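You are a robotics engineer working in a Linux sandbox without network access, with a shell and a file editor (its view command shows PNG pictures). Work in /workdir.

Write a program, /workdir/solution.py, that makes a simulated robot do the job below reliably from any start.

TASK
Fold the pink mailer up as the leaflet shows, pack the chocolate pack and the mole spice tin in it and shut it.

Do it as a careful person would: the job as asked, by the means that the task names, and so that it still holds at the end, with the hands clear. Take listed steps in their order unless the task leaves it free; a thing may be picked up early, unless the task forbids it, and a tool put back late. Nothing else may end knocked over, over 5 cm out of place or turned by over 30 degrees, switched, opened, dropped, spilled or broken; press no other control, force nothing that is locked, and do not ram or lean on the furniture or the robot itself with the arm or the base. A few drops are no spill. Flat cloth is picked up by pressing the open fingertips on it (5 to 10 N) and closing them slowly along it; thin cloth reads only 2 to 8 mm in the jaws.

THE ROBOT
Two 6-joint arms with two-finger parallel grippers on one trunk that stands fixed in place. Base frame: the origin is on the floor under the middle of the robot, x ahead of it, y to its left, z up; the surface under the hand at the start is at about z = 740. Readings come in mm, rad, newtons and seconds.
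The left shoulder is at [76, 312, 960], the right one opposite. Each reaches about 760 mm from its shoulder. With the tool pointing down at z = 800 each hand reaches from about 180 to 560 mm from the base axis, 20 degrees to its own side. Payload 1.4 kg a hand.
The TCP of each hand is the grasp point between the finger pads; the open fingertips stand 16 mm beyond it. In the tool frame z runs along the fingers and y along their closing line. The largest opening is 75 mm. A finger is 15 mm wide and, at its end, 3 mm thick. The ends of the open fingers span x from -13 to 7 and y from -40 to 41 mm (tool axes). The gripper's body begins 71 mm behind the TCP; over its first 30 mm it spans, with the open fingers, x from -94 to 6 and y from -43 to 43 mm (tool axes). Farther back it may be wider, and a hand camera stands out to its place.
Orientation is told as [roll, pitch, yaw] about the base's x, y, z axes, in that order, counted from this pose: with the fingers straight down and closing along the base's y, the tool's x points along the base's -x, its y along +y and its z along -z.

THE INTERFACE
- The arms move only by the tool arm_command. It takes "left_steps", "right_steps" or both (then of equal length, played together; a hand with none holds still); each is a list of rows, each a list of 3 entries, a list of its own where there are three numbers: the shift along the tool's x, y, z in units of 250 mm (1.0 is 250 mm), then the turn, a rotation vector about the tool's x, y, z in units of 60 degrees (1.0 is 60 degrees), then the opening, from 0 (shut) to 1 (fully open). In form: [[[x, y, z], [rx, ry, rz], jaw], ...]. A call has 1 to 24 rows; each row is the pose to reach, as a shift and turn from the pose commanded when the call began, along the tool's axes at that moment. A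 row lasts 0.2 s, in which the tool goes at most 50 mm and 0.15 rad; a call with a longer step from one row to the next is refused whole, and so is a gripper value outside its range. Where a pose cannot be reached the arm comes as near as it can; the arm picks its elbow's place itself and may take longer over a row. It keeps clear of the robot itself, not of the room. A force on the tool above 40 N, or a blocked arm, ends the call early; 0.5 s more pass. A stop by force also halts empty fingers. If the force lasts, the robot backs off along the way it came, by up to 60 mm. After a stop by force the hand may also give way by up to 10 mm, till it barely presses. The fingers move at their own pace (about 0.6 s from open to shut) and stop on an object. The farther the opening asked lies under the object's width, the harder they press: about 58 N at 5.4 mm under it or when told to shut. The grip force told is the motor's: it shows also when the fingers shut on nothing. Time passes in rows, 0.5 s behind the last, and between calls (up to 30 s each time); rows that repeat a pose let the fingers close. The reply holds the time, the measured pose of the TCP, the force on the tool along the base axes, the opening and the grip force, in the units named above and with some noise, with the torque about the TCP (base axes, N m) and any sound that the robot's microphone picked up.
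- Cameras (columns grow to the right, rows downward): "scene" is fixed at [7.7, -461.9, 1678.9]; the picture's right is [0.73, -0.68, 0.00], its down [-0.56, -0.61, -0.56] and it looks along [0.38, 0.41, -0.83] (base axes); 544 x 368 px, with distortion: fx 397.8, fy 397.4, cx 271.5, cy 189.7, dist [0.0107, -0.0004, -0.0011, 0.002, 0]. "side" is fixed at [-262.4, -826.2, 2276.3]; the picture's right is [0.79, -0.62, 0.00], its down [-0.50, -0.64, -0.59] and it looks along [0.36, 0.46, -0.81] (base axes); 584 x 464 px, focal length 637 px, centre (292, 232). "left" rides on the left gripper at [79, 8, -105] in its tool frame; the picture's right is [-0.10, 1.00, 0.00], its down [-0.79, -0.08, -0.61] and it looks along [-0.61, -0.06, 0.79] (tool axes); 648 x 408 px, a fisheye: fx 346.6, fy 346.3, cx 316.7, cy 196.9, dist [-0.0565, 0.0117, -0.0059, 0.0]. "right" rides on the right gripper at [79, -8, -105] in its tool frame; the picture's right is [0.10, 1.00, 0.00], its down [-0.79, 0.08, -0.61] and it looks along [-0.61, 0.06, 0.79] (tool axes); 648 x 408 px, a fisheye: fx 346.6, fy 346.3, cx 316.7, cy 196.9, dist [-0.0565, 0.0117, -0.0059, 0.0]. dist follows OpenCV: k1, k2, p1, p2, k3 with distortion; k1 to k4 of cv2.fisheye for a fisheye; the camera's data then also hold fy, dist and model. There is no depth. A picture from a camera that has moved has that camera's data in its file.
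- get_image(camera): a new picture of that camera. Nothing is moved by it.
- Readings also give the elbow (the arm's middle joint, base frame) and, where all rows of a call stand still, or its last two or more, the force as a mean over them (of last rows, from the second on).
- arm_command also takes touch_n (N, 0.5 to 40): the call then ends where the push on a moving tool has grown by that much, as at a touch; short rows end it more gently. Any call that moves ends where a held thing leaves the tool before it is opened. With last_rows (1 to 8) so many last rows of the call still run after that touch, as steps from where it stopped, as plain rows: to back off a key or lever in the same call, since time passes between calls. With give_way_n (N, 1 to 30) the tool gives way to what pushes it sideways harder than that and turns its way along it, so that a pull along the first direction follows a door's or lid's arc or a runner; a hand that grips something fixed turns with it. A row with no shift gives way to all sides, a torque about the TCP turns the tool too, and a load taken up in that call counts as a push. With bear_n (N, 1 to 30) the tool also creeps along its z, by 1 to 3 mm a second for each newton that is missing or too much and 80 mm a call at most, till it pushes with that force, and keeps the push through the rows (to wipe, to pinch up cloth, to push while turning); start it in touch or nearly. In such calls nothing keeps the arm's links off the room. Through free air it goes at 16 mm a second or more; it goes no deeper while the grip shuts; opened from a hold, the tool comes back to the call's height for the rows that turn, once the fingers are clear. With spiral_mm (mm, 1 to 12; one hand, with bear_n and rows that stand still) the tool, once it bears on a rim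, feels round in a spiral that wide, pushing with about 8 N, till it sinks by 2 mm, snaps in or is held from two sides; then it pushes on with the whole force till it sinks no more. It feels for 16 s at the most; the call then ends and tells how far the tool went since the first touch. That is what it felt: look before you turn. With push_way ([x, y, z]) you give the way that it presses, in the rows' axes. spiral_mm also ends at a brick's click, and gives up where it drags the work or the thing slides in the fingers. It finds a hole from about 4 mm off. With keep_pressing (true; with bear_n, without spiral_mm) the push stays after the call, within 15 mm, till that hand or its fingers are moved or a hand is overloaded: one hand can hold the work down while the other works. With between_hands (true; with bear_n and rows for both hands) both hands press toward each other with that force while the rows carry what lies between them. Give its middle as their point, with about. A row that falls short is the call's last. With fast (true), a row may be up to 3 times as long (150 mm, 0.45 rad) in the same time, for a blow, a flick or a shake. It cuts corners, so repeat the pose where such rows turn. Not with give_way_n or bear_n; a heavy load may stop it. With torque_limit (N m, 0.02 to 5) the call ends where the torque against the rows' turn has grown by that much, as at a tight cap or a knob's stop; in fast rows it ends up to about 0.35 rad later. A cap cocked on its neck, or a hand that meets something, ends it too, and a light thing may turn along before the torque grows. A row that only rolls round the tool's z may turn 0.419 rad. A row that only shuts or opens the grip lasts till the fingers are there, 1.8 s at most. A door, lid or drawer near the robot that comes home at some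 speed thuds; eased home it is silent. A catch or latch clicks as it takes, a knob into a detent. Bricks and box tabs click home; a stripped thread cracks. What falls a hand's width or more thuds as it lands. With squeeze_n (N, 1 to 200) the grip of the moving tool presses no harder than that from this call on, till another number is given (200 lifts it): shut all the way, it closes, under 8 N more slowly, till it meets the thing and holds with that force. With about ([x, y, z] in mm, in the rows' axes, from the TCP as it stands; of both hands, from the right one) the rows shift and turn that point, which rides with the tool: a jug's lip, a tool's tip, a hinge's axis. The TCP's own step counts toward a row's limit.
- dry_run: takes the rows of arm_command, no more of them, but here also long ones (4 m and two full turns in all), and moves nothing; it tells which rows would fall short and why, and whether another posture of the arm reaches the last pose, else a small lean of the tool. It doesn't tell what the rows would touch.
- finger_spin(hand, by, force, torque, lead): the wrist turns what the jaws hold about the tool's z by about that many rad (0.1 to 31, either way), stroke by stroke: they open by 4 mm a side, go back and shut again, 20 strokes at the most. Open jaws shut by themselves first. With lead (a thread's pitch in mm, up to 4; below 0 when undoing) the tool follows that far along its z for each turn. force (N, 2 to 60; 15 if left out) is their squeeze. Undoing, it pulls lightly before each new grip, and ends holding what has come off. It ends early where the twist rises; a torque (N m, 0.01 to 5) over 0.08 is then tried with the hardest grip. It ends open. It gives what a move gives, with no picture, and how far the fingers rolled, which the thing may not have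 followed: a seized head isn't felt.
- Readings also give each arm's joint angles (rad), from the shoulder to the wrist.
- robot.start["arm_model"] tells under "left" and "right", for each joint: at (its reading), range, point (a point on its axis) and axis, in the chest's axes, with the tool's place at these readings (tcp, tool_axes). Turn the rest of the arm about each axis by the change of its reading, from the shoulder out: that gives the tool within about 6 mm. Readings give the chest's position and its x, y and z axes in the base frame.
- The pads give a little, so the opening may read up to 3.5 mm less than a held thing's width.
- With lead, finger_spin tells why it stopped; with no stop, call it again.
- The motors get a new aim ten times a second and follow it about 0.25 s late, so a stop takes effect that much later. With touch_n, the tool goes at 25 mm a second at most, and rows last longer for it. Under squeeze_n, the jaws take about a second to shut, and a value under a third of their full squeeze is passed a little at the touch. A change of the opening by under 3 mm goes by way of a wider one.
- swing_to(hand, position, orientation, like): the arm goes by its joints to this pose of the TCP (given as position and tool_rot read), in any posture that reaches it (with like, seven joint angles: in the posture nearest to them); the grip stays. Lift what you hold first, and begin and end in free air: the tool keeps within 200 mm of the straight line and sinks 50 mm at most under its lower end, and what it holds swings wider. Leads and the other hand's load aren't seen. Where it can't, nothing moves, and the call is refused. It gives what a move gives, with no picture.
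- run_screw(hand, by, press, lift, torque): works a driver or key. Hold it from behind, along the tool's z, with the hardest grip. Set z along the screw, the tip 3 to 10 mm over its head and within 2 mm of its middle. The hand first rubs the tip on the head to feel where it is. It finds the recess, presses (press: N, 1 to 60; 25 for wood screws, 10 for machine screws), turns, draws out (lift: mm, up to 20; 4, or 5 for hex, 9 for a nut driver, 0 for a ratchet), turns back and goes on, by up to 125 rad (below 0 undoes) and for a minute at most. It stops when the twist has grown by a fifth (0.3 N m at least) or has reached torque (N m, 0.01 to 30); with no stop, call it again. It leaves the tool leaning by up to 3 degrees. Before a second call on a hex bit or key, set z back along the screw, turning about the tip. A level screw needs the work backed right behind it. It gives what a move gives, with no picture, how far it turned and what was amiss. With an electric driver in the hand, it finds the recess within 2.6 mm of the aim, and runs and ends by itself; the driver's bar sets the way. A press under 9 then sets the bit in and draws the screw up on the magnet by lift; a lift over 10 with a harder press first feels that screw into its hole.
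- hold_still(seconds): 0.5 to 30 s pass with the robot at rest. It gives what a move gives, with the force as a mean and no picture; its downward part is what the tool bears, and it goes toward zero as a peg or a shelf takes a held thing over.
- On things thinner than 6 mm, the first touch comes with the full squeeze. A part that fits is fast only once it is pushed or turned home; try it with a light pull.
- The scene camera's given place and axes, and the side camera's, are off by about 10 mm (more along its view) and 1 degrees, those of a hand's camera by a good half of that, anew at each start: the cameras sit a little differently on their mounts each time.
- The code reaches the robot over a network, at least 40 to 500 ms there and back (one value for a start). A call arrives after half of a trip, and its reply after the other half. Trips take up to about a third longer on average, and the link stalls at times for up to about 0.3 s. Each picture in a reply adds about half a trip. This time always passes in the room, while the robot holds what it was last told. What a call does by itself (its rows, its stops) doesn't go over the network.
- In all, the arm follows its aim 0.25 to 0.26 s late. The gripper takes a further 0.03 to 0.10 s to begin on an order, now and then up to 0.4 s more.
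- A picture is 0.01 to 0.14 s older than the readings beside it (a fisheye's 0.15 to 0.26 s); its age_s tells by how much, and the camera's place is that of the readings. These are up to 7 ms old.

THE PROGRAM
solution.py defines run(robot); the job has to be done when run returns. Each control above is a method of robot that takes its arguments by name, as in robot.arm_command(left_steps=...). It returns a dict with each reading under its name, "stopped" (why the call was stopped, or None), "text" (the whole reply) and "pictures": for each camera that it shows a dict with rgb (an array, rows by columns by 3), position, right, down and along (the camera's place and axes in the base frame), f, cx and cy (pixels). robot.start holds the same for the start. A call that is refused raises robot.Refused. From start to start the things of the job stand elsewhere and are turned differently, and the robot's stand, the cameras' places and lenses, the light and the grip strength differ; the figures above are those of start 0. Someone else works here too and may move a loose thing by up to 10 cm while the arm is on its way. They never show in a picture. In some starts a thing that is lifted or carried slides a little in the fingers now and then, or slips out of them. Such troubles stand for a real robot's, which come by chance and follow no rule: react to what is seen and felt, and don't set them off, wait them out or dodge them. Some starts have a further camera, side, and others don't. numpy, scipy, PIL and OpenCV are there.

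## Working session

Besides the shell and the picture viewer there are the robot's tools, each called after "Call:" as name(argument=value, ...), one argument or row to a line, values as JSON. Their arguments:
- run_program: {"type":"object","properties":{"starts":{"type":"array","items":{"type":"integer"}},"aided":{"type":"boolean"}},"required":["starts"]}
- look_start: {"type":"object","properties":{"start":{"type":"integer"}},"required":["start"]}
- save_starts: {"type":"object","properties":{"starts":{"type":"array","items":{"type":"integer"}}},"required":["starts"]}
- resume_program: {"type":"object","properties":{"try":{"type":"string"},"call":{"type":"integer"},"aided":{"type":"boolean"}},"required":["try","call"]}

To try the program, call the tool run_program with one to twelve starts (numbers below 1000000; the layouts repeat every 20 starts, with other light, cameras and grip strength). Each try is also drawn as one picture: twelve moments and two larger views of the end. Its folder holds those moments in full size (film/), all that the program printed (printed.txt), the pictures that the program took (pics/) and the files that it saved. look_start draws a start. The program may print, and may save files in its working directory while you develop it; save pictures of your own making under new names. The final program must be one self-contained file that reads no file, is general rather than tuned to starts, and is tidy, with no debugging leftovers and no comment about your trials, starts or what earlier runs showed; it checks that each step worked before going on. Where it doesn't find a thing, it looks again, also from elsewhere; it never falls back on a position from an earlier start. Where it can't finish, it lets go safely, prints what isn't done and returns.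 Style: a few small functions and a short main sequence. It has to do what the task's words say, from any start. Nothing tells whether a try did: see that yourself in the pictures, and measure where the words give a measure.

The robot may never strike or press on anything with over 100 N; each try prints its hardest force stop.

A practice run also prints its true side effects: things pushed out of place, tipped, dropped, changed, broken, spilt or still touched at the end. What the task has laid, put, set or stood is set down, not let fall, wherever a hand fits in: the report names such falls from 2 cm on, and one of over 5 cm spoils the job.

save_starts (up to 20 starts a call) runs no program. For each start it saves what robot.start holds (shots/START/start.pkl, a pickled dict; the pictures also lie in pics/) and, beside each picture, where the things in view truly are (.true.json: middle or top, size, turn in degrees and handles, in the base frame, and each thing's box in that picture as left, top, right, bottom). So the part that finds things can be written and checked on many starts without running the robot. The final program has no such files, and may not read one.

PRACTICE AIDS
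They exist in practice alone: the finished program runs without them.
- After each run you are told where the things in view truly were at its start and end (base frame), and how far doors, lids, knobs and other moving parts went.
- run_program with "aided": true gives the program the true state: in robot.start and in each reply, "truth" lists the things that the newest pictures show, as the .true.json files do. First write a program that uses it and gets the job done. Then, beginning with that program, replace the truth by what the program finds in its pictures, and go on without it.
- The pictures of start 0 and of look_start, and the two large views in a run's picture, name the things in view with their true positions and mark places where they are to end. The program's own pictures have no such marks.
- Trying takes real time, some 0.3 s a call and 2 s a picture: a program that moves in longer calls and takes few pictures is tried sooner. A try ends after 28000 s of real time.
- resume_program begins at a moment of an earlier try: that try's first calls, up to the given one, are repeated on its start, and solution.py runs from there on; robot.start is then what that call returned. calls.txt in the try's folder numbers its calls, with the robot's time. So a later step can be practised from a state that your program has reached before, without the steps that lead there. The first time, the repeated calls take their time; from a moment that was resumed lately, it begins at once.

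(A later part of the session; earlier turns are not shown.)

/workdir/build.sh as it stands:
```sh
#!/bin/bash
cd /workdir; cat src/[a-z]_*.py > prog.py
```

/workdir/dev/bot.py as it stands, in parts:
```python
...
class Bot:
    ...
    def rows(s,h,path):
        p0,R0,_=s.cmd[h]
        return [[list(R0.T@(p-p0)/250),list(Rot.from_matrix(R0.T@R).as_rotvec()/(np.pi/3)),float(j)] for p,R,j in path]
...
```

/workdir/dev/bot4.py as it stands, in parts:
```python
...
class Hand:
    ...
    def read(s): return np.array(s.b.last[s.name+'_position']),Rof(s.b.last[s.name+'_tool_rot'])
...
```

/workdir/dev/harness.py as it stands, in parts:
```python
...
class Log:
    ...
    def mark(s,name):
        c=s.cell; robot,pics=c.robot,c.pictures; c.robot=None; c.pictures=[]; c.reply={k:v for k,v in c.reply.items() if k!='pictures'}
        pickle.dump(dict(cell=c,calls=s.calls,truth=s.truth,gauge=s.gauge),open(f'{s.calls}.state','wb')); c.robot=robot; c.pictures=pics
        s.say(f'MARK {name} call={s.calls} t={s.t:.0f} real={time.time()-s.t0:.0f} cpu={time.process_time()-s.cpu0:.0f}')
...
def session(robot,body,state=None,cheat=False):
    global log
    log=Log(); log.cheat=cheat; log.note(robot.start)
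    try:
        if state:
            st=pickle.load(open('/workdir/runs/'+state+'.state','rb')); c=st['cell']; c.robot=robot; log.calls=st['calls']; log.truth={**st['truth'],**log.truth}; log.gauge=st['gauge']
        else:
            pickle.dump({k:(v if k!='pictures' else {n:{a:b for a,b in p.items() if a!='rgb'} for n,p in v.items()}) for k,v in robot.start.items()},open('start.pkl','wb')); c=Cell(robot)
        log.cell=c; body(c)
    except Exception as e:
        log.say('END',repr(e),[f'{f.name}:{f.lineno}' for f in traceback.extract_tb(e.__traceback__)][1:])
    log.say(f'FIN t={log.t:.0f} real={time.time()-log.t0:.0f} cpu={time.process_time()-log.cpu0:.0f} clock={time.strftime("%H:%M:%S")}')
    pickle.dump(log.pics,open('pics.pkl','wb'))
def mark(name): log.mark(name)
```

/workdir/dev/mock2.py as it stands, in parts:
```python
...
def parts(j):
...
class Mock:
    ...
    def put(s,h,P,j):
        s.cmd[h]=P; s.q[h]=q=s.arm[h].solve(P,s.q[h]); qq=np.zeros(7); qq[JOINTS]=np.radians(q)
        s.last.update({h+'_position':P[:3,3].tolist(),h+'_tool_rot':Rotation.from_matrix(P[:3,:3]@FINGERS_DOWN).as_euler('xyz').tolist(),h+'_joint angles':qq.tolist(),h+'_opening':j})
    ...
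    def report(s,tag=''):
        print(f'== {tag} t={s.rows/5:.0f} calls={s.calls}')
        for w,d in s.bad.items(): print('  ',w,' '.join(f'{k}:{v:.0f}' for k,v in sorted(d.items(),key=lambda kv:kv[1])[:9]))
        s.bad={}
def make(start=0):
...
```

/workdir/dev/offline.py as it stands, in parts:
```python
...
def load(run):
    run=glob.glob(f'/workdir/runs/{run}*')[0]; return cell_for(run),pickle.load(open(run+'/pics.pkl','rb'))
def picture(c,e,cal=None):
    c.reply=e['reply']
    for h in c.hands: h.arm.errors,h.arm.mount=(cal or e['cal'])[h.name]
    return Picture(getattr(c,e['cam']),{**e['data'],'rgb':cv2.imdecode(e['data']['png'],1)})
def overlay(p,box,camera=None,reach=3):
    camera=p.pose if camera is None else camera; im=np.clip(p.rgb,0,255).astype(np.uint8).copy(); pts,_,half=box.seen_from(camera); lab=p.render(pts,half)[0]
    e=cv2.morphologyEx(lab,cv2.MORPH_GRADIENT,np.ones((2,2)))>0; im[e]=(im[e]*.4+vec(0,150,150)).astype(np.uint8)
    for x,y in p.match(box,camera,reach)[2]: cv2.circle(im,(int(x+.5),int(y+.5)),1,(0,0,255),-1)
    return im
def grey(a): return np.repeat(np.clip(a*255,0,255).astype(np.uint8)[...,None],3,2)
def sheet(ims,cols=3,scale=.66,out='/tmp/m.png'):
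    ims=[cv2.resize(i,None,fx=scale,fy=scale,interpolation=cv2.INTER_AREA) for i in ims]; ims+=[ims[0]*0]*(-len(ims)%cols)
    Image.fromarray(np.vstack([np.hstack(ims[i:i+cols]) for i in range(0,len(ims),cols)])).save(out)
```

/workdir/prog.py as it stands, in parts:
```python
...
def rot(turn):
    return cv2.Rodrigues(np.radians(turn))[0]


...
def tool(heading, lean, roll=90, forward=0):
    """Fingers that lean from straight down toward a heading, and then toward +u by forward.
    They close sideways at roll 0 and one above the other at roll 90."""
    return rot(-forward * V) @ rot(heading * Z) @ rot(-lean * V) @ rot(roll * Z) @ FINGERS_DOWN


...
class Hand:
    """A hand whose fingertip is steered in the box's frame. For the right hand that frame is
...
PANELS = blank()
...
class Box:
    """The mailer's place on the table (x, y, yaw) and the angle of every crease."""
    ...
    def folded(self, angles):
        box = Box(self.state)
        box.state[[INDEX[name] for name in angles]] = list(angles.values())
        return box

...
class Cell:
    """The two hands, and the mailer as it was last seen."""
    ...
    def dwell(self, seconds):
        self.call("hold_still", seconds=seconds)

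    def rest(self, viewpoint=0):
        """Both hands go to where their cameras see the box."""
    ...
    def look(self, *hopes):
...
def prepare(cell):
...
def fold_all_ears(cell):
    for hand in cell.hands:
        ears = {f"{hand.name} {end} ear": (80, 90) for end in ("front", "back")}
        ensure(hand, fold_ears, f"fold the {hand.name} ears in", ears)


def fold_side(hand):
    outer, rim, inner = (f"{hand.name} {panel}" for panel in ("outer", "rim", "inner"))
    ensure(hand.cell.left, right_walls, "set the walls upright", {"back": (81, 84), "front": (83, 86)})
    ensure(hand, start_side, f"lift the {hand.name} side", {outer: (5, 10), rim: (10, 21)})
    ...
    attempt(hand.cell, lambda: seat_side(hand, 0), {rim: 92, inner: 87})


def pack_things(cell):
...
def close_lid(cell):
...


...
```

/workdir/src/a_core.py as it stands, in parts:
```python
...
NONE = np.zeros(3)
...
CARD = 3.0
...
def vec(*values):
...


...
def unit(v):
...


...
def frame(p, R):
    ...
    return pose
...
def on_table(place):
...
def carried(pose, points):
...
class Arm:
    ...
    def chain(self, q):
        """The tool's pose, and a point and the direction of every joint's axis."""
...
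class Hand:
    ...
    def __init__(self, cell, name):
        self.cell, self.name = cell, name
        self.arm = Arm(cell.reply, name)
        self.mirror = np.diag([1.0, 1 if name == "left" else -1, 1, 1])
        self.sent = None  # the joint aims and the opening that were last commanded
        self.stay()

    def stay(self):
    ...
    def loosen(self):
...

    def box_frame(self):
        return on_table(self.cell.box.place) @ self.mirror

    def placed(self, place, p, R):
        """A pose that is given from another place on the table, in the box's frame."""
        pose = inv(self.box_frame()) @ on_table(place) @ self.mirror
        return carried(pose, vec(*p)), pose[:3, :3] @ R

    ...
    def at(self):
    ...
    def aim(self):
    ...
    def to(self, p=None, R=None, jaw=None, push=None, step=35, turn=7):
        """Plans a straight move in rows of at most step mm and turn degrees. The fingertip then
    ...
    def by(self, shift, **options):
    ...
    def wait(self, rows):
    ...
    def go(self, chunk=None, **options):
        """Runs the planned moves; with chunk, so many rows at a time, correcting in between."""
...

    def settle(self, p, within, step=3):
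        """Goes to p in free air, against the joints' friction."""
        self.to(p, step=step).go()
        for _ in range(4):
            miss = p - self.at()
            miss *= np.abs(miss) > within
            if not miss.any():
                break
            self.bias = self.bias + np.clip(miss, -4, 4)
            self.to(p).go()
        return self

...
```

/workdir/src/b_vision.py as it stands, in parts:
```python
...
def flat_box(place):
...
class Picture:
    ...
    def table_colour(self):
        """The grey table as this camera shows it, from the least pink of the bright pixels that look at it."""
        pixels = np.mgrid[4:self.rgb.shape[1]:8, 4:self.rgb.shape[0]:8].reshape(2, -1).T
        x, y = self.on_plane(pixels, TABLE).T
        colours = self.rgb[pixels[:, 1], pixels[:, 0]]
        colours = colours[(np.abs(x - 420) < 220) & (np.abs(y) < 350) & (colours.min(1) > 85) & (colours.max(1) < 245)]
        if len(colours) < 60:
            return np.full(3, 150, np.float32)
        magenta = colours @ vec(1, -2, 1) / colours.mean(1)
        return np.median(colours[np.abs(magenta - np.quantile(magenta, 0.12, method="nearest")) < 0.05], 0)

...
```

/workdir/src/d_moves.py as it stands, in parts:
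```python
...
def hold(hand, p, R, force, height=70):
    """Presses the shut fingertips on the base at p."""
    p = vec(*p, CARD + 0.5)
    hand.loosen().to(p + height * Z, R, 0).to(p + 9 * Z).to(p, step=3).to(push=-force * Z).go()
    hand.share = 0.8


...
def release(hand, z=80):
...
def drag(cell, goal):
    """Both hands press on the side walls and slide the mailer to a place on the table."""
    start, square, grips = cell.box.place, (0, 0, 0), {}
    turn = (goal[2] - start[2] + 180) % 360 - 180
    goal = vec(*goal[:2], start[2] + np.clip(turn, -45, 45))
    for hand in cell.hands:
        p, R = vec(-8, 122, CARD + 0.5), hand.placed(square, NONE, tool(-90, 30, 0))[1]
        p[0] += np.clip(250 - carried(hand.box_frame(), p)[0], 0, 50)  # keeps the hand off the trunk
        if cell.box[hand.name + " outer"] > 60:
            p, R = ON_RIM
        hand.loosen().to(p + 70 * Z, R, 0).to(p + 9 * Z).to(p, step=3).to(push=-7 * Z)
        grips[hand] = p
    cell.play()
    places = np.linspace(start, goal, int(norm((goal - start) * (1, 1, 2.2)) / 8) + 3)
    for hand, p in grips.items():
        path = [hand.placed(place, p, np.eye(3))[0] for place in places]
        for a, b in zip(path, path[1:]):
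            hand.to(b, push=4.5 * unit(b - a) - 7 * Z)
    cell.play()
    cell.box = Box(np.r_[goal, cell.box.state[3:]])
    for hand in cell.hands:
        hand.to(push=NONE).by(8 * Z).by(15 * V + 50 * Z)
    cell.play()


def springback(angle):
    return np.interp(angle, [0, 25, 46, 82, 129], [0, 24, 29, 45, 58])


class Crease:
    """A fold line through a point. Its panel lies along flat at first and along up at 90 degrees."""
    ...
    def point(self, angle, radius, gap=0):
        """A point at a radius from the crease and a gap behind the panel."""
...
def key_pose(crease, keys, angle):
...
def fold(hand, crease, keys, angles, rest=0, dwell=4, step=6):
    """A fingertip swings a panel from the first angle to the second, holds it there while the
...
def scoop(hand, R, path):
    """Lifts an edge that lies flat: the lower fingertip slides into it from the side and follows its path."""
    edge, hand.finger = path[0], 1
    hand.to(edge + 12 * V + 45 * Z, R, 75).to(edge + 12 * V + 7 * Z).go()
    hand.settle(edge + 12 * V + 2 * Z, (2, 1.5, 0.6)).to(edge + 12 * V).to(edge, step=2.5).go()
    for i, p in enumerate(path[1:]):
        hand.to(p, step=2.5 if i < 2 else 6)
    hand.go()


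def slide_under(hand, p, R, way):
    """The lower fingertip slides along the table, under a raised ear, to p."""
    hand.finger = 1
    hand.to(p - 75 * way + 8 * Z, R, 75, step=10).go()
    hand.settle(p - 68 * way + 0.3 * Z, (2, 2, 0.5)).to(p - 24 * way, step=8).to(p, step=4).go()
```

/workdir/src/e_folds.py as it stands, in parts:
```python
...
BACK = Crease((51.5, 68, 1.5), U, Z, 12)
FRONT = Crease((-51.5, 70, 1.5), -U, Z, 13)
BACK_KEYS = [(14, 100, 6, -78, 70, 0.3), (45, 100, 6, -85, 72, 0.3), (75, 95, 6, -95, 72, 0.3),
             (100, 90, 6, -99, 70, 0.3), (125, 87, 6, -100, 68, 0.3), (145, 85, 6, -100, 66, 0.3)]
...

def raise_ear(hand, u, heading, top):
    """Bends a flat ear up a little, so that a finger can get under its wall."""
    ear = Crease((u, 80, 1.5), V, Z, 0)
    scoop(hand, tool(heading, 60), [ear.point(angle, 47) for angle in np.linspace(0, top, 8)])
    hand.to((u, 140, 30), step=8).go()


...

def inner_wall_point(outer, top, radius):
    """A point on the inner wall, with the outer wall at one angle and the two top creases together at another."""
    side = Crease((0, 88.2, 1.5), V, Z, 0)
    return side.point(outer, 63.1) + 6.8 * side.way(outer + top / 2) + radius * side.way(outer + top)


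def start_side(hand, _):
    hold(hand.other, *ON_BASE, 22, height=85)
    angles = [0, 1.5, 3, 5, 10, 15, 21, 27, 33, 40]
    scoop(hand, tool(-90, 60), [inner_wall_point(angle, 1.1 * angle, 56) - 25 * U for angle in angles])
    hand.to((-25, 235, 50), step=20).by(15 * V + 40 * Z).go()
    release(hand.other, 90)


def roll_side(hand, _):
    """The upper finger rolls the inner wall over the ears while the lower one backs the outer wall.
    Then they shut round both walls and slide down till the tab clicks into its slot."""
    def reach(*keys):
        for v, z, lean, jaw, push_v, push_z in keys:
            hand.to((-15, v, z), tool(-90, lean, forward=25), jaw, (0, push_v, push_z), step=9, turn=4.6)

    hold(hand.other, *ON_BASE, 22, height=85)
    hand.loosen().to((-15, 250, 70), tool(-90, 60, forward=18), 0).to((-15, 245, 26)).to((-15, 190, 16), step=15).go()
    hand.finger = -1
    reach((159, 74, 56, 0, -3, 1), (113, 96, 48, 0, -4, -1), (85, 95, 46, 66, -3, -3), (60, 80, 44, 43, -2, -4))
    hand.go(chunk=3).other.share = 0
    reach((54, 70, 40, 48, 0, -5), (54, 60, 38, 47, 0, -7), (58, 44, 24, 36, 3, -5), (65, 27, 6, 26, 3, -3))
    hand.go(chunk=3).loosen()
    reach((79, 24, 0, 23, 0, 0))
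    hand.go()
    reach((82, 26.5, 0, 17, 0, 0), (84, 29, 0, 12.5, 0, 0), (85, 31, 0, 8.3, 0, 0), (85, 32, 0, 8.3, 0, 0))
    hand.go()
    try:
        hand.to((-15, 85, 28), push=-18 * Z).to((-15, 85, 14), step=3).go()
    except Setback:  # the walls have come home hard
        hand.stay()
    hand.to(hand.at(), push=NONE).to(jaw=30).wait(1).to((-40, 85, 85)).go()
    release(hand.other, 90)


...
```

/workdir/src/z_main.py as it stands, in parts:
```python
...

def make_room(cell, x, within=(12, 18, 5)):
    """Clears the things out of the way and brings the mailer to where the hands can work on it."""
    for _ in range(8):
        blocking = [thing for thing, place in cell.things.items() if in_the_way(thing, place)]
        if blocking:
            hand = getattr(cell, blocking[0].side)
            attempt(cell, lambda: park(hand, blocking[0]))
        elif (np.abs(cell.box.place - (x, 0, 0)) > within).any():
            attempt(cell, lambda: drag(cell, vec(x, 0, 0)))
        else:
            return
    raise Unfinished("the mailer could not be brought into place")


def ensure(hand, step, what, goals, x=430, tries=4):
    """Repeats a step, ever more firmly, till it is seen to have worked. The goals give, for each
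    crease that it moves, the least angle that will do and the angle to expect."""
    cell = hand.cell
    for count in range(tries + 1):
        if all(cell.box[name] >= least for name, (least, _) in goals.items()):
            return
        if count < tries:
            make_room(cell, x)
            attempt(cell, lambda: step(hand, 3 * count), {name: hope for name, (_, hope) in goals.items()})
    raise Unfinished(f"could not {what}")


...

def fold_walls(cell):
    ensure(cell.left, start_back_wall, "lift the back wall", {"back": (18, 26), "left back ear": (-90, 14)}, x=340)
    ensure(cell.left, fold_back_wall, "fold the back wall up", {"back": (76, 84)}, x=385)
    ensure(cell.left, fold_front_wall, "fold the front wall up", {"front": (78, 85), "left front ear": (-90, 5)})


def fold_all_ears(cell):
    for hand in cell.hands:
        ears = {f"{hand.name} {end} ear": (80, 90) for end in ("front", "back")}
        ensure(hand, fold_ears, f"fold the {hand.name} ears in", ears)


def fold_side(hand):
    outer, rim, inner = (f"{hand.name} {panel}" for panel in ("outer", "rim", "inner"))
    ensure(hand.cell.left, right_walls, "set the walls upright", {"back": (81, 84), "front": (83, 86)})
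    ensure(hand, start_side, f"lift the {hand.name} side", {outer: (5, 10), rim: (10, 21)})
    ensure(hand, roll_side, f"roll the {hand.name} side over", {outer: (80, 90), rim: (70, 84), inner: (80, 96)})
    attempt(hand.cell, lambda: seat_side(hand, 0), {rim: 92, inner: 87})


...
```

```bash
cd /workdir; cat > /tmp/c.py <<'E'
import sys; sys.path.insert(0,'/workdir/dev')
from offline import *
c,P=load('068_start2'); L=[e for e in P if 'look' in e['where']]; print(len(L),[e['call'] for e in L])
ims=[]
for e in L[6:8]+L[-2:]:
    p=picture(c,e); b=Box(np.r_[e['place'],np.zeros(len(PANELS))]).folded(e['angles']); print(p.table,e['call'])
    ims+=[overlay(p,b),grey(p.pink*.6+.4*(1-p.clear))]
sheet(ims,4,.6)
E
python3 /tmp/c.py
```

```text
0 []Traceback (most recent call last):
  File "/tmp/c.py", line 8, in <module>
    sheet(ims,4,.6)
    ~~~~~^^^^^^^^^^
  File "/workdir/dev/offline.py", line 25, in sheet
    ims=[cv2.resize(i,None,fx=scale,fy=scale,interpolation=cv2.INTER_AREA) for i in ims]; ims+=[ims[0]*0]*(-len(ims)%cols)
                                                                                                ~~~^^^
IndexError: list index out of range
```

```bash
cd /workdir; sed -i "s/'look' in e\['where'\]/'measure' in e['where']/" /tmp/c.py; python3 /tmp/c.py
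cat >> /tmp/b.py <<'E'
print()
for o in sorted(out,key=lambda o:(o[1],o[2],-o[0][0])): print(o)
E
python3 /tmp/b.py | tail -n +8 | head -30
```

```text
34 [47, 48, 54, 55, 60, 61, 94, 95, 142, 143, 148, 149, 154, 155, 160, 161, 166, 167, 185, 186, 191, 192, 197, 198, 225, 226, 243, 244, 249, 250, 255, 256, 261, 262]
[191.6 154.8 138.4] 94
[222.6 174.4 114.7] 95
[193.9 155.9 139.7] 261
[228.5 178.7 118.4] 262
((158, 20, 50, 33), 385, (-22, 120), -60, 45, 90)
((158, 16, 45, 30), 385, (-22, 120), -60, 52, 90)
((158, 7, 42, 29), 385, (-22, 120), -60, 58, 90)
((158, 20, 96, 43), 385, (-22, 120), -90, 45, 90)
((158, 16, 96, 36), 385, (-22, 120), -90, 52, 90)
((158, 7, 96, 30), 385, (-22, 120), -90, 58, 90)
((158, 16, 67, 35), 385, (0, 120), -60, 52, 90)
((158, 7, 64, 34), 385, (0, 120), -60, 58, 90)
((156, 20, 72, 38), 385, (0, 120), -60, 45, 90)
((150, 7, 118, 30), 385, (0, 120), -90, 58, 90)
((146, 16, 56, 17), 385, (0, 120), -30, 52, 90)
((144, 16, 118, 36), 385, (0, 120), -90, 52, 90)
((146, 7, 68, 6), 385, (20, 120), -30, 58, 90)
((146, 7, 84, 39), 385, (20, 120), -60, 58, 90)
((144, 16, 87, 40), 385, (20, 120), -60, 52, 90)
((158, 20, 75, 39), 410, (-22, 120), -60, 45, 90)
((158, 16, 70, 36), 410, (-22, 120), -60, 52, 90)
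((158, 7, 67, 34), 410, (-22, 120), -60, 58, 90)
((158, 20, 121, 43), 410, (-22, 120), -90, 45, 90)
((158, 16, 121, 36), 410, (-22, 120), -90, 52, 90)
((158, 7, 121, 30), 410, (-22, 120), -90, 58, 90)
((158, 7, 73, 8), 410, (0, 120), -30, 58, 90)
((158, 16, 92, 42), 410, (0, 120), -60, 52, 90)
((158, 7, 89, 40), 410, (0, 120), -60, 58, 90)
((156, 20, 97, 45), 410, (0, 120), -60, 45, 90)
((150, 7, 143, 30), 410, (0, 120), -90, 58, 90)
((146, 16, 81, 23), 410, (0, 120), -30, 52, 90)
((144, 16, 143, 36), 410, (0, 120), -90, 52, 90)
((146, 7, 93, 13), 410, (20, 120), -30, 58, 90)
((146, 7, 109, 43), 410, (20, 120), -60, 58, 90)
```

View /tmp/m.png

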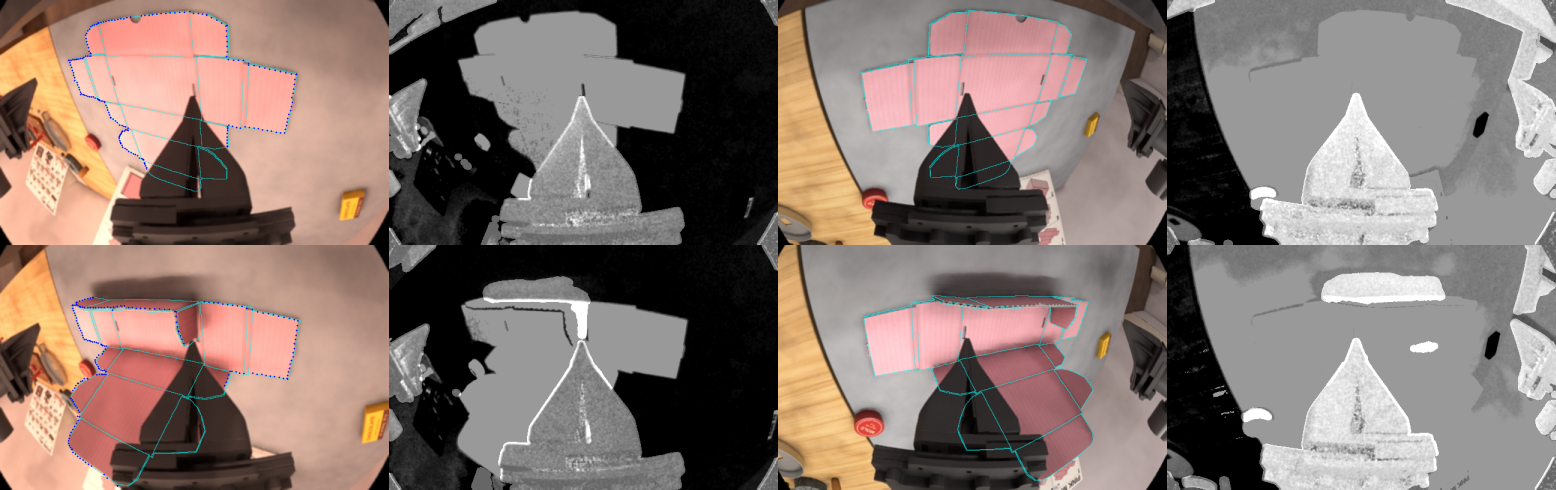

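```bash
cd /workdir; python3 - <<'E'
import re
def sub(f,a,b):
    s=open(f).read(); assert a in s,(f,a); open(f,'w').write(s.replace(a,b,1))
sub('src/b_vision.py',"colours[(np.abs(x - 420) < 220) & (np.abs(y) < 350) &","colours[(np.abs(x - 440) < 190) & (np.abs(y - 35) < 290) &")
A='src/a_core.py'
sub(A,"""        self.sent = None  # the joint aims and the opening that were last commanded
""","""        self.sent = None  # the joint aims and the opening that were last commanded
        self.level = 0.0  # how much higher than it was seen this hand feels the table
""")
sub(A,"""    def box_frame(self):
        return on_table(self.cell.box.place) @ self.mirror
""","""    def frame_at(self, place):
        return frame(self.level * Z, np.eye(3)) @ on_table(place) @ self.mirror

    def box_frame(self):
        return self.frame_at(self.cell.box.place)
""")
sub(A,"inv(self.box_frame()) @ on_table(place) @ self.mirror","inv(self.box_frame()) @ self.frame_at(place)")
sub(A,"""    def settle(self, p, within, step=3):""","""    def shift_aim(self, shift):
        \"\"\"Plans to keep the goal but to aim beside it from now on.\"\"\"
        p = self.aim().p
        self.bias = self.bias + shift
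        return self.to(p)

    def bear(self):
        \"\"\"Plans to rise or sink by as much as the downward push is felt to be off.\"\"\"
        excess = self.cell.reply[self.name + "_wrist_force"][2] + self.last.push[2] - 2
        return self.shift_aim(np.clip(excess / 4.5, -2.5, 2.5) * Z)

    def settle(self, p, within, step=3):""")
sub(A,"""            self.bias = self.bias + np.clip(miss, -4, 4)
            self.to(p).go()""","""            self.shift_aim(np.clip(miss, -4, 4)).go()""")
D='src/d_moves.py'
sub(D,"""    p = vec(*p, CARD + 0.5)
    hand.loosen().to(p + height * Z, R, 0).to(p + 9 * Z).to(p, step=3).to(push=-force * Z).go()
    hand.share = 0.8""","""    p = vec(*p, CARD + 0.5)
    hand.loosen().to(p + height * Z, R, 0).to(p + 9 * Z).to(p, step=3).to(push=-force * Z).go().bear().go()
    hand.share = 0.8""")
sub(D,"vec(-8, 122, CARD + 0.5)","vec(-8, 122, CARD + 1.5)")
sub(D,"""    cell.play()
    places = np.linspace(start, goal, int(norm((goal - start) * (1, 1, 2.2)) / 8) + 3)
    for hand, p in grips.items():
        path = [hand.placed(place, p, np.eye(3))[0] for place in places]
        for a, b in zip(path, path[1:]):
            hand.to(b, push=4.5 * unit(b - a) - 7 * Z)
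    cell.play()
    cell.box = Box(np.r_[goal, cell.box.state[3:]])
    for hand in cell.hands:
        hand.to(push=NONE).by(8 * Z).by(15 * V + 50 * Z)
""","""    cell.play()
    places = np.linspace(start, goal, int(norm((goal - start) * (1, 1, 2.2)) / 8) + 3)
    for hand, p in grips.items():
        path = [hand.placed(place, p, np.eye(3))[0] for place in places]
        hand.bear()
        for a, b in zip(path, path[1:]):
            hand.to(b, push=4.5 * unit(b - a) - 7 * Z)
    cell.play()
    for hand in cell.hands:
        lag = (hand.aim().p - hand.at()) * (1, 1, 0)
        hand.shift_aim(np.clip(1.2 * lag, -20, 20)).wait(1)
    cell.play()
    cell.box = Box(np.r_[goal, cell.box.state[3:]])
    for hand in cell.hands:
        hand.loosen().to(hand.at() + 2 * Z, push=NONE).by(8 * Z).by(15 * V + 50 * Z)
""")
sub(D,"""    hand.to(edge + 12 * V + 45 * Z, R, 75).to(edge + 12 * V + 7 * Z).go()
    hand.settle(edge + 12 * V + 2 * Z, (2, 1.5, 0.6)).to(edge + 12 * V).to(edge, step=2.5).go()
""","""    beside = edge + 12 * V
    hand.to(beside + 45 * Z, R, 75).settle(beside + 8 * Z, (2, 1.5, 5), step=15).to(beside - 6 * Z, step=3).go()
    hand.level = np.clip(hand.level + hand.at()[2] - edge[2], -6, 6)
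    hand.to(beside, step=2).to(edge, step=2.5).go()
""")
sub(D,"""    hand.to(p - 75 * way + 8 * Z, R, 75, step=10).go()
    hand.settle(p - 68 * way + 0.3 * Z, (2, 2, 0.5)).to(p - 24 * way, step=8).to(p, step=4).go()""","""    hand.to(p - 75 * way + 8 * Z, R, 75, step=10).to(p - 72 * way - 3 * Z, step=3)
    hand.to(p - 68 * way).to(p - 24 * way, step=8).to(p, step=4).go()""")
E
cat > dev/scan.py <<'E'
"""which box places let a step's poses be reached: least joint margin / body gap, with real calibrations"""
import sys,glob; sys.path.insert(0,'/workdir/dev')
from mock2 import *
CAL=[]
for s in (2,5,3):
    c=pickle.load(open(sorted(glob.glob(f'/workdir/runs/068_start{s}/*.state'),key=lambda f:int(f.split('/')[-1][:-6]))[-1],'rb'))['cell']; CAL.append((s,[h.arm.errors for h in c.hands]))
CORN=np.concatenate([v[0] for k,v in parts(75).items() if k in('cam','rail','motor')])
def trial(step,angles,place,cal,side='left'):
    m=Mock(cal[0]); c=Cell(m); c.box=flat_box(place).folded(angles); worst=[99,99,'','']
    for h,e in zip(c.hands,cal[1]): h.arm.errors=e
    def play(**k):
        for h in c.hands:
            for r in h.rows[::2]+h.rows[-1:]:
                mg=np.minimum(r.q-h.arm.limits[0],h.arm.limits[1]-r.q)
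                if mg.min()<worst[0]: worst[0],worst[2]=mg.min(),f'{h.name[0]}J{mg.argmin()+1}'
                W=carried(h.arm.chain(r.q)[0],CORN); b=np.maximum(W[:,0]-170,W[:,2]-845).min()
                if b<worst[1]: worst[1],worst[3]=b,h.name[0]
            h.rows=[]; P=h.arm.chain(h.last.q)[0]; m.q[h.name]=h.last.q; m.put(h.name,P,h.last.jaw)
        c.reply=dict(m.last)
    c.play=play; c.rest(); worst[:]=99,99,'',''
    try: step(getattr(c,side),0)
    except Setback as e: return (-99,worst[1],'far:'+'>'.join(f'{f.name}:{f.lineno}' for f in traceback.extract_tb(e.__traceback__)[2:-3][-1:]),worst[3])
    return worst
def scan(step,angles,xs,side='left',yaws=(-4,4)):
    o=[]
    for x in xs:
        R=[trial(step,angles,(x,0,yaw),cal,side) for yaw in yaws for cal in CAL[:2]]; a=min(R,key=lambda r:r[0]); b=min(R,key=lambda r:r[1])
        o.append(f'{x}: {a[2]} {a[0]:.0f} body {b[3]}{b[1]:.0f}')
    print(step.__name__,side[0],' | '.join(o))
E
./build.sh; cat > /tmp/s.py <<'E'
import sys; sys.path.insert(0,'/workdir/dev')
from scan import *
W={'back':82,'front':84}
scan(start_back_wall,{},(320,340,360,380))
scan(fold_back_wall,{'back':28},(370,385,400,415))
scan(fold_front_wall,{'back':80},(400,415,430,445))
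for s in (fold_ears,right_walls,start_side,roll_side,seat_side,fold_wing,fold_flap,shut_lid): scan(s,{'back':78,'front':80},(370,390,410,430,450))
E
time python3 /tmp/s.py
```

```text
start_back_wall l 320: lJ5 19 body r59 | 340: lJ5 19 body r69 | 360: lJ5 19 body r72 | 380: lJ5 19 body r84
fold_back_wall l 370: lJ5 14 body r8 | 385: lJ4 13 body r8 | 400: lJ4 10 body r11 | 415: lJ4 8 body r25
fold_front_wall l 400: lJ4 -6 body l-24 | 415: lJ4 -1 body l-9 | 430: lJ4 3 body l5 | 445: lJ4 7 body l20
fold_ears l 370: lJ3 16 body l-24 | 390: lJ4 20 body l-3 | 410: lJ4 11 body l14 | 430: far:to:262 -99 body l32 | 450: far:to:262 -99 body l52
right_walls l 370: lJ4 -1 body l-31 | 390: lJ4 3 body l-16 | 410: far:to:262 -99 body l-7 | 430: far:to:262 -99 body l9 | 450: far:to:262 -99 body l26
start_side l 370: lJ4 14 body r48 | 390: lJ4 12 body l66 | 410: lJ4 9 body l79 | 430: lJ4 6 body l92 | 450: lJ4 2 body 99
roll_side l 370: lJ5 26 body l25 | 390: lJ5 26 body l42 | 410: lJ5 26 body l62 | 430: lJ5 25 body l69 | 450: lJ5 25 body l90
seat_side l 370: lJ4 39 body l78 | 390: lJ4 37 body l98 | 410: lJ4 35 body l97 | 430: lJ4 32 body 99 | 450: lJ4 29 body 99
fold_wing l 370: lJ4 22 body l61 | 390: lJ4 19 body l81 | 410: lJ4 15 body 99 | 430: lJ4 9 body 99 | 450: far:to:262 -99 body 99
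fold_flap l 370: lJ4 8 body l67 | 390: lJ4 10 body l71 | 410: lJ4 9 body l76 | 430: lJ4 5 body l81 | 450: far:to:262 -99 body l86
shut_lid l 370: lJ6 13 body l58 | 390: lJ6 11 body l75 | 410: lJ4 7 body l92 | 430: far:to:262 -99 body 99 | 450: far:to:262 -99 body 99
real	0m22.356s
user	0m22.422s
sys	0m0.120s
```

```bash
cd /workdir; sed -n '/^22[4-9] /,/^232 /p;/^25[3-9] /p;/^260 /p' runs/068_start3/out.txt | grep -v EXTRA | sed -E 's/ b [-0-9,]+//' | cut -c1-150 | head -22; sed -i 's/extract_tb(e.__traceback__)\[2:-3\]\[-1:\]/extract_tb(e.__traceback__)[1:] if f.name not in("to","solve","joints_for")/' dev/scan.py; cat > /tmp/s.py <<'E'
import sys; sys.path.insert(0,'/workdir/dev')
from scan import *
for s in (fold_ears,right_walls,fold_wing,fold_flap,shut_lid): scan(s,{'back':78,'front':80},(410,450))
E
python3 /tmp/s.py
```

```text
224 fold_front_wall>hold: r 15.4,-6.5,-0.8 e 3,-4,4 r1 F -4,6,26 j0 box=-1,0,-0
225 fold_front_wall>swing_front_wall: l -99.2,71.6,8.1 e 0,-2,2 r1 F 0,3,2 j0 LFE=34
226 swing_front_wall>fold: l -95.0,71.8,20.0 e 0,-2,4 r1 F -1,0,-6 j0 FW=44 LFE=38
227 swing_front_wall>fold: l -85.1,73.1,32.6 e -3,-3,3 r2 F -3,1,-8 j0 FW=62 LFE=33
228 swing_front_wall>fold: l -71.6,75.2,38.9 e -6,-5,6 r2 F -4,1,-6 j0 FW=78 LFE=25
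229 swing_front_wall>fold: l -56.4,75.4,47.6 e -8,-5,3 r3 F -3,2,-5 j0 FW=96 LFE=17 box=0,1,-0
230 swing_front_wall>fold: l -52.3,72.0,50.6 e 2,-2,1 r1 F -9,7,2 j0 FW=101 LOW=-1
231 swing_front_wall>fold: l -41.6,67.3,49.8 e 8,3,-1 r2 F -11,4,4 j0 FW=112 LFE=16 LOW=-4 LWT=4 ROW=1 box=0,1,-0/t1
232 swing_front_wall>fold: l -38.7,64.0,45.5 e 19,6,-5 r4 F 1,0,-0 j0 FW=115 LFE=3 LOW=0 LWT=1 RFE=0 ROW=0 box=1,3,-1
253 fold_front_wall>swing_front_wall: l -95.4,69.7,27.0 e 2,0,0 r0 F 1,1,2 j0 FW=64 LFE=18
254 swing_front_wall>fold: l -85.5,70.4,37.7 e 0,0,0 r0 F -1,0,-4 j0 FW=72 LFE=21
255 swing_front_wall>fold: l -72.6,71.7,44.1 e -2,-2,2 r1 F -2,0,-3 j0 FW=83 LFE=19
256 swing_front_wall>fold: l -54.4,74.8,49.0 e -7,-5,2 r2 F -2,1,-3 j0 FW=99 LFE=15
257 swing_front_wall>fold: l -49.4,72.3,48.2 e 3,-2,4 r1 F -7,4,2 j0 FW=105 LFE=14 LOW=-2 LWT=2 ROW=1
258 swing_front_wall>fold: l -39.6,69.9,44.3 e 9,0,3 r2 F -10,1,4 j0 FW=116 LFE=13 LOW=-5 LWT=4 ROW=2 box=0,1,0/t1
259 swing_front_wall>fold: l -18.0,72.3,34.8 e 1,-2,4 r1 F -6,3,8 j0 FW=140 LFE=-9 LOW=0 LWT=1 RFE=-9 ROW=0 box=0,1,-1
260 swing_front_wall>fold: l -15.3,63.7,28.8 e 7,6,-3 r3 F -10,2,11 j0 FW=146 LFE=-26 RFE=-26
fold_ears l 410: lJ4 11 body l14 | 450: far:fold_ears:1098>fold_ear:1088 -99 body l52
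right_walls l 410: far:right_walls:1107>swing_back_wall:1042 -99 body l-7 | 450: far:right_walls:1107>swing_back_wall:1042 -99 body l26
fold_wing l 410: lJ4 15 body 99 | 450: far:fold_wing:1177 -99 body 99
fold_flap l 410: lJ4 9 body l76 | 450: far:fold_flap:1191 -99 body l86
shut_lid l 410: lJ4 7 body l92 | 450: far:shut_lid:1222 -99 body 99
```

```bash
cd /workdir; python3 - <<'E'
def sub(f,a,b):
    s=open(f).read(); assert a in s,(f,a); open(f,'w').write(s.replace(a,b,1))
def between(f,a,b,new):
    s=open(f).read(); i=s.index(a); j=s.index(b,i); open(f,'w').write(s[:i]+new+s[j:])
E='src/e_folds.py'
between(E,"BACK_KEYS =","def raise_ear",'''BACK_KEYS = [(14, 100, 6, -78, 70, 0.3), (55, 98, 6, -80, 70, 0.3), (78, 95, 6, -95, 72, 0.3),
             (100, 90, 6, -99, 70, 0.3), (125, 87, 6, -100, 68, 0.3), (145, 85, 6, -100, 66, 0.3)]
FRONT_KEYS = [(25, 52, 3, -62, 64, 0.3), (75, 52, 6, -62, 62, 0.3), (100, 51, 7, -60, 58, 0.3),
              (125, 50, 5, -58, 52, 0.1), (148, 50, 4, -56, 50, 0)]
ON_BASE = (-5, 25), tool(-90, 22, forward=25)


''')
between(E,"def raise_ear","def inner_wall_point",'''def raise_ear(hand, u, heading):
    """Bends a flat ear up a little, so that a finger can get under its wall."""
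    ear = Crease((u, 80, 1.5), V, Z, 0)
    scoop(hand, tool(heading, 60), [ear.point(angle, 47) for angle in np.linspace(0, 44, 9)])
    hand.to((u, 140, 32), step=8).go()


def start_back_wall(hand, _):
    hold(hand.other, (0, 5), tool(-90, 20, 0), 24)
    if hand.cell.box["left back ear"] < 11:
        raise_ear(hand, 82, -90)
    way = rot(-80 * Z) @ U
    slide_under(hand, vec(94, 72, 3.2), tool(-80, 68), way)
    fold(hand, Crease((51.5, 74, 1.5), U, Z, 13), [(5, 42, 2, -80, 68, 0, 75)], (5, 62, 18), dwell=1, step=4)
    hand.by(15 * Z - 75 * way, step=20).by(50 * Z).go()
    release(hand.other)


def start_front_wall(hand, _):
    hold(hand.other, (-15, -10), tool(-90, 30, 0, 6), 23)
    if hand.cell.box["left front ear"] < 11:
        raise_ear(hand, -78, -98)
    slide_under(hand, vec(-99, 70, 3.2), tool(-62, 66), -V)
    keys = [(4, 48, 2, -62, 66, 0.3, 75), (50, 50, 4, -62, 66, 0.4, 75), (92, 50, 6, -60, 62, 0.3, 45)]
    fold(hand, FRONT, keys, (4, 92, 35), dwell=2, step=5)
    hand.to((-100, 160, 55), jaw=0).by(20 * V + 30 * Z).go()
    release(hand.other)


def swing_back_wall(hand, top, dwell):
    """The shut fingers go behind the lid from the side and swing it up with the back wall."""
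    rest = hand.cell.box["back"]
    first = np.clip(rest - 24, 14, 52)
    p, R = key_pose(BACK, BACK_KEYS, first)
    hand.loosen().to((40, 220, 110), tool(-75, 65), 0).to(p + 100 * V - 20 * U + 10 * Z, R).to(p + 80 * V - 14 * U)
    hand.to(p, step=20).go()
    fold(hand, BACK, BACK_KEYS, (first, top, 66), rest, dwell)
    hand.to((95, 170, 100), tool(-78, 68)).to((40, 225, 110)).go()


def fold_back_wall(hand, more):
    holder = hand.other
    hold(holder, (-22, -10), tool(0, 57, -90), 24, height=35)
    swing_back_wall(hand, 150 + more, 6)
    release(holder, 40)
    holder.to((-25, 110, 80), tool(-90, 30, 0)).go()


def swing_front_wall(hand, top, dwell):
    """The shut fingers go behind the raised front wall and swing it on."""
    rest = hand.cell.box["front"]
    first = np.clip(rest - 20, 12, 58)
    p, R = key_pose(FRONT, FRONT_KEYS, first)
    hand.loosen().to((-80, 190, 90), R, 0).to(p + 85 * V + 15 * Z).to(p, step=20).go()
    fold(hand, FRONT, FRONT_KEYS, (first, top, 84), rest, dwell)
    hand.by(30 * Z).to((-50, 180, 100)).go()


def fold_front_wall(hand, more):
    hold(hand.other, (20, -10), tool(-90, 38, 0, 6), 20)
    swing_front_wall(hand, 149 + more, 6)
    release(hand.other)


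def fold_ear(hand, end, top):
    """Folds the front ear (end -1) or the back ear (end 1) in."""
    crease = Crease((end * 52.5, 85, 15), V, -end * U, 3.6)
    keys = [(-35, 38, 24, -76, 55), (0, 34, 11, -72, 55), (50, 34, 7, -72, 55), (100, 34, 4, -72, 55), (150, 34, 5, -72, 52)]
    if end > 0:
        keys = [(-35, 38, 20, -78, 55), (0, 34, 7, -88, 55), (50, 34, 6, -95, 55), (100, 34, 4, -85, 55), (150, 34, 5, -62, 55)]
    p, R = key_pose(crease, keys, -35)
    hand.loosen().to(p + 55 * V + 35 * Z, R, 0).to(p).go()
    fold(hand, crease, keys, (-35, top, 75), step=9)
    hand.by(45 * V + 20 * Z).to((0, 190, 55)).go()


def fold_ears(hand, more):
    ears = {hand.name + " front ear": -1, hand.name + " back ear": 1}
    hold(hand.other, *ON_BASE, 20, height=85)
    for name, end in ears.items():
        if hand.cell.box[name] < 82:
            fold_ear(hand, end, 150 + 2 * more)
    release(hand.other, 90)


''')
sub(E,'''    hold(hand.other, *ON_BASE, 22, height=85)
    hand.loosen().to((-15, 250, 70)''','''    hold(hand.other, *ON_BASE, 22, height=85)
    if hand.cell.box["back"] < 85:  # the ears of a wall that leans out stand in the way
        swing_back_wall(hand, 96, 0.5)
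    if hand.cell.box["front"] < 85:
        swing_front_wall(hand, 98, 0.5)
    hand.loosen().to((-15, 250, 100), tool(-90, 60, forward=18), 0).to((-15, 250, 70)''')
sub(E,"to((-15, 250, 70), tool(-90, 60, forward=18), 0).to((-15, 245, 26))","to((-15, 245, 26))")
sub('src/d_moves.py',"""    hand.go(chunk=3)
    hand.cell.dwell(dwell)""","""    hand.wait(3).go(chunk=3)
    hand.cell.dwell(dwell)""")
M='src/z_main.py'
sub(M,"within=(12, 18, 5)","within=(9, 15, 4)")
sub(M,"x=430, tries=4","x=400, tries=4")
between(M,"def fold_walls","def fold_all_ears",'''def fold_walls(cell):
    def ears(end):
        return {f"{side} {end} ear": (-90, -12) for side in ("left", "right")}

    ensure(cell.left, start_back_wall, "lift the back wall", {"back": (18, 26), "left back ear": (-90, 14)}, x=342)
    ensure(cell.left, fold_back_wall, "fold the back wall up", {"back": (78, 87), **ears("back")}, x=403)
    ensure(cell.left, start_front_wall, "lift the front wall", {"front": (25, 48), "left front ear": (-90, 14)}, x=432)
    ensure(cell.left, fold_front_wall, "fold the front wall up", {"front": (80, 88), **ears("front")}, x=432)


''')
sub(M,'''    ensure(hand.cell.left, right_walls, "set the walls upright", {"back": (81, 84), "front": (83, 86)})
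''','')
E
./build.sh; cat > /tmp/s.py <<'E'
import sys; sys.path.insert(0,'/workdir/dev')
from scan import *
scan(fold_back_wall,{'back':28},(390,403,415))
scan(start_front_wall,{'back':80},(420,432,445))
scan(fold_front_wall,{'back':80,'front':48},(420,432,445))
for s in (fold_ears,roll_side): scan(s,{'back':78,'front':80},(390,400,410,420))
E
python3 /tmp/s.py; cat /tmp/k.py | head -40
```

```text
fold_back_wall l 390: lJ5 15 body r-8 | 403: lJ5 15 body r3 | 415: lJ4 12 body r15
start_front_wall l 420: lJ4 0 body l-14 | 432: lJ4 4 body l-2 | 445: lJ4 7 body l11
fold_front_wall l 420: lJ4 2 body l-12 | 432: lJ4 5 body l-0 | 445: lJ4 9 body l13
fold_ears l 390: lJ3 21 body l-10 | 400: lJ3 23 body l-0 | 410: lJ3 26 body l9 | 420: lJ4 27 body l15
roll_side l 390: lJ4 6 body l-13 | 400: lJ4 9 body l-11 | 410: lJ4 12 body l-2 | 420: lJ4 8 body l6
import sys; sys.path.insert(0,'/workdir/dev')
from mock2 import *
import prog as P
m,c=make(0)
def do(f,*a,**k):
    try:
        h=f(*a,**k)
    except Exception as e:
        import traceback; traceback.print_exc(limit=-3); h=None
    if h: c.box=c.box.folded(h)
    c.look(); m.report(f.__name__)
c.look(); m.report('look'); m.low=[]
L,R=c.hands
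do(P.start_back_wall,c); do(P.drag,c,(385,0,0)); do(P.fold_back_wall,c,145); do(P.drag,c,(430,0,0)); do(P.fold_front_wall,c,148)
for h in c.hands: do(P.fold_ears,h,152)
for h in c.hands: do(P.start_side,h); do(P.roll_side,h)
for h in c.hands: do(P.fold_wing,h,145)
do(P.fold_flap,c,85); do(P.shut_lid,c)
pickle.dump(np.concatenate(m.low),open('/tmp/low.pkl','wb'))
```

```bash
cd /workdir; sed -i 's/x=400, tries=4/x=408, tries=4/; s/x=432)/x=434)/; s/x=403)/x=406)/' src/z_main.py; ./build.sh; cat > dev/k.py <<'E'
import sys; sys.path.insert(0,'/workdir/dev')
from mock2 import *
import prog as P
Hand.level=property(lambda s:0.,lambda s,v:None); Hand.bear=lambda s:s.wait(1)
m,c=make(0); only=sys.argv[1:]
def ensure(hand,step,what,goals,x=408,tries=4):
    c.box=Box(np.r_[x,0,0,c.box.state[3:]])
    if not only or step.__name__ in only:
        c.rest()
        try: step(hand,0)
        except Exception as e: traceback.print_exc(limit=-3)
    c.box=c.box.folded({n:h for n,(_,h) in goals.items()})
    if not only or step.__name__ in only: c.look(); m.report(step.__name__+' '+hand.name[0])
P.ensure=ensure; P.attempt=lambda c,a,*h:None
P.fold_walls(c); P.fold_all_ears(c)
for h in c.hands: P.fold_side(h)
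P.close_lid(c)
E
python3 dev/k.py fold_back_wall start_front_wall fold_front_wall fold_ears roll_side | cut -c1-210
```

```text
== fold_back_wall l t=45 calls=19
   fold_walls>fold_back_wall>swing_back_wall lfing-/left wing:-11 lfing+/left wing:-10 lrail/leaflet:-1
== start_front_wall l t=90 calls=39
   fold_walls>start_front_wall>raise_ear lfing+/left inner:2
== fold_front_wall l t=127 calls=55
   fold_walls>fold_front_wall>hold rrack/lid:-3 rrail/flap:-2 rrail/lid:-2 rrack/back:-1
   fold_walls>fold_front_wall>swing_front_wall lfing+/left front ear:-4 lfing-/left front ear:-4
   fold_walls>fold_front_wall>release rrack/lid:-3 rrail/lid:-2 rrack/back:-1
   fold_walls>look>rest rrail/flap:-2
== fold_ears l t=177 calls=82
   fold_all_ears>fold_ears>hold rrail/right wing:1
   fold_all_ears>fold_ears>fold_ear lrack/left wing:-4 lrail/left wing:-0 lfing-/left back ear:-0 lfing+/left back ear:-0 lfing+/left front ear:2
   fold_all_ears>fold_ears>release rrail/right wing:1
== fold_ears r t=227 calls=109
   fold_all_ears>fold_ears>hold lrack/left front ear:-6 lrail/left wing:1
   fold_all_ears>fold_ears>fold_ear rrack/right wing:-4 rrail/right wing:-0 rfing+/right back ear:-0 rfing-/right back ear:-0 rfing-/right front ear:2
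   fold_all_ears>fold_ears>release lrack/left front ear:-6 lrail/left wing:1
== roll_side l t=264 calls=132
   fold_side>roll_side>hold rrack/right front ear:-6 rrail/right wing:1
   fold_side>roll_side lfing-/front:-10 lfing-/left front ear:-7 lfing-/left inner:-2 lfing+/left inner:-1 lfing+/left front ear:2
   fold_side>roll_side>release rrack/right front ear:-6 rrail/right wing:1
== roll_side r t=302 calls=155
   fold_side>roll_side>hold lrack/left rim:-8 lrack/left inner:-7 lrack/left outer:-7 lrack/left front ear:-6 lrail/left rim:-0 lrail/left outer:1 lrail/left inner:1 lrail/left wing:1 lfing+/left rim:1
   fold_side>roll_side rfing+/front:-11 rfing+/right front ear:-7 rfing+/right inner:-2 rfing-/right inner:-1 rfing-/right front ear:2
   fold_side>roll_side>release lrack/left rim:-8 lrack/left inner:-7 lrack/left outer:-7 lrack/left front ear:-6 lrail/left rim:-0 lrail/left outer:1 lrail/left inner:1 lrail/left wing:1 lfing+/left rim:1
```

```bash
cd /workdir; cat > dev/ed.py <<'E'
def sub(f,a,b):
    f='/workdir/src/'+{'a':'a_core','b':'b_vision','c':'c_cell','d':'d_moves','e':'e_folds','f':'f_things','z':'z_main'}[f]+'.py'
    s=open(f).read(); assert a in s,(f,a); open(f,'w').write(s.replace(a,b,1))
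def between(f,a,b,new):
    f='/workdir/src/'+{'a':'a_core','b':'b_vision','c':'c_cell','d':'d_moves','e':'e_folds','f':'f_things','z':'z_main'}[f]+'.py'
    s=open(f).read(); i=s.index(a); j=s.index(b,i) if b else len(s); open(f,'w').write(s[:i]+new+s[j:])
E
python3 - <<'E'
import sys; sys.path.insert(0,'/workdir/dev')
from ed import *
between('e',"BACK_KEYS =","FRONT_KEYS",'''BACK_KEYS = [(14, 90, 6, -78, 70, 0.3), (55, 90, 6, -80, 70, 0.3), (78, 90, 6, -95, 72, 0.3),
             (100, 90, 6, -99, 70, 0.3), (125, 87, 6, -100, 68, 0.3), (145, 85, 6, -100, 66, 0.3)]
''')
sub('e',"ON_BASE = (-5, 25), tool(-90, 22, forward=25)","ON_BASE = (-5, 12), tool(-90, 20, forward=25)")
sub('e',"(20, -10), tool(-90, 38, 0, 6)","(19, -10), tool(-90, 38, 0, 6)")
sub('z','"back": (18, 26)','"back": (21, 28)')
E
sed -i 's/if sd(X)<4: s.flag(w,f.{n}{k}\/{pn}.,sd(X)-1.5)/if sd(X)<4: s.flag(w,f"{n}{k}\/{pn}"+(("@%d,%d,%d"%tuple(h.local(r.q,r.jaw)[0])) if os.environ.get("AT") else ""),sd(X)-1.5)/' dev/mock2.py; ./build.sh; AT=1 python3 dev/k.py fold_back_wall roll_side | cut -c1-210
```

```text
== fold_back_wall l t=45 calls=19
   fold_walls>fold_back_wall>swing_back_wall lfing-/left wing@140,68,17:-11 lfing-/left wing@138,68,26:-11 lfing+/left wing@131,68,43:-9 lfing-/left wing@135,68,35:-9 lfing+/left wing@135,68,35:-9 lfing+/left w
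== roll_side l t=83 calls=42
   fold_side>roll_side>hold rrail/right wing@-5,12,6:1 rrail/lid@-5,12,3:1 rrail/right wing@-5,12,12:1 rrail/right wing@-5,12,9:2 rrail/lid@-5,12,9:2 rrack/right front ear@-5,12,3:2 rrail/right front ear@-5,12,
   fold_side>roll_side lfing-/front@-31,93,1:-10 lfing-/front@-27,91,4:-7 lfing-/left front ear@-31,93,1:-7 lfing-/left front ear@-27,91,4:-5 lfing-/front@-34,90,29:-3 lfing-/left front ear@-23,89,7:-3 lfing-/l
   fold_side>roll_side>release rrail/lid@-5,12,3:1 rrack/right front ear@-5,12,3:2 rrail/right front ear@-5,12,3:2 rrail/right wing@-5,12,11:2 rrail/right wing@-5,12,3:2 rrail/right wing@-5,12,31:2
== roll_side r t=121 calls=65
   fold_side>roll_side>hold lrack/left inner@-5,12,3:-2 lrack/left rim@-5,12,3:-2 lrail/left inner@-5,12,3:-2 lrail/left rim@-5,12,3:-2 lrack/left inner@-5,12,6:-2 lrack/left rim@-5,12,6:-2 lrack/left inner@-5,
   fold_side>roll_side rfing+/front@-31,93,1:-11 rfing+/front@-27,91,4:-7 rfing+/right front ear@-31,93,1:-7 rfing+/right front ear@-27,91,4:-5 rfing+/front@-34,90,29:-3 rfing+/right front ear@-23,89,7:-3 rfing
   fold_side>roll_side>release lrack/left inner@-5,12,3:-2 lrack/left rim@-5,12,3:-2 lrail/left inner@-5,12,3:-2 lrail/left rim@-5,12,3:-2 lrack/left inner@-5,12,11:-0 lrack/left rim@-5,12,11:0 lrack/left front
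```

```bash
cd /workdir; cat > solution.py <<'E'
import sys; sys.path.insert(0,'/workdir/dev')
from harness import *
import prog as P, harness as H
def body(c):
    P.prepare(c); P.fold_walls(c); P.fold_all_ears(c)
    for h in c.hands: P.fold_side(h)
    P.pack_things(c); P.close_lid(c); mark('end')
def run(robot): session(robot,body,cheat=True)
E
cp solution.py dev/full.py
```

```text
(no output)
```

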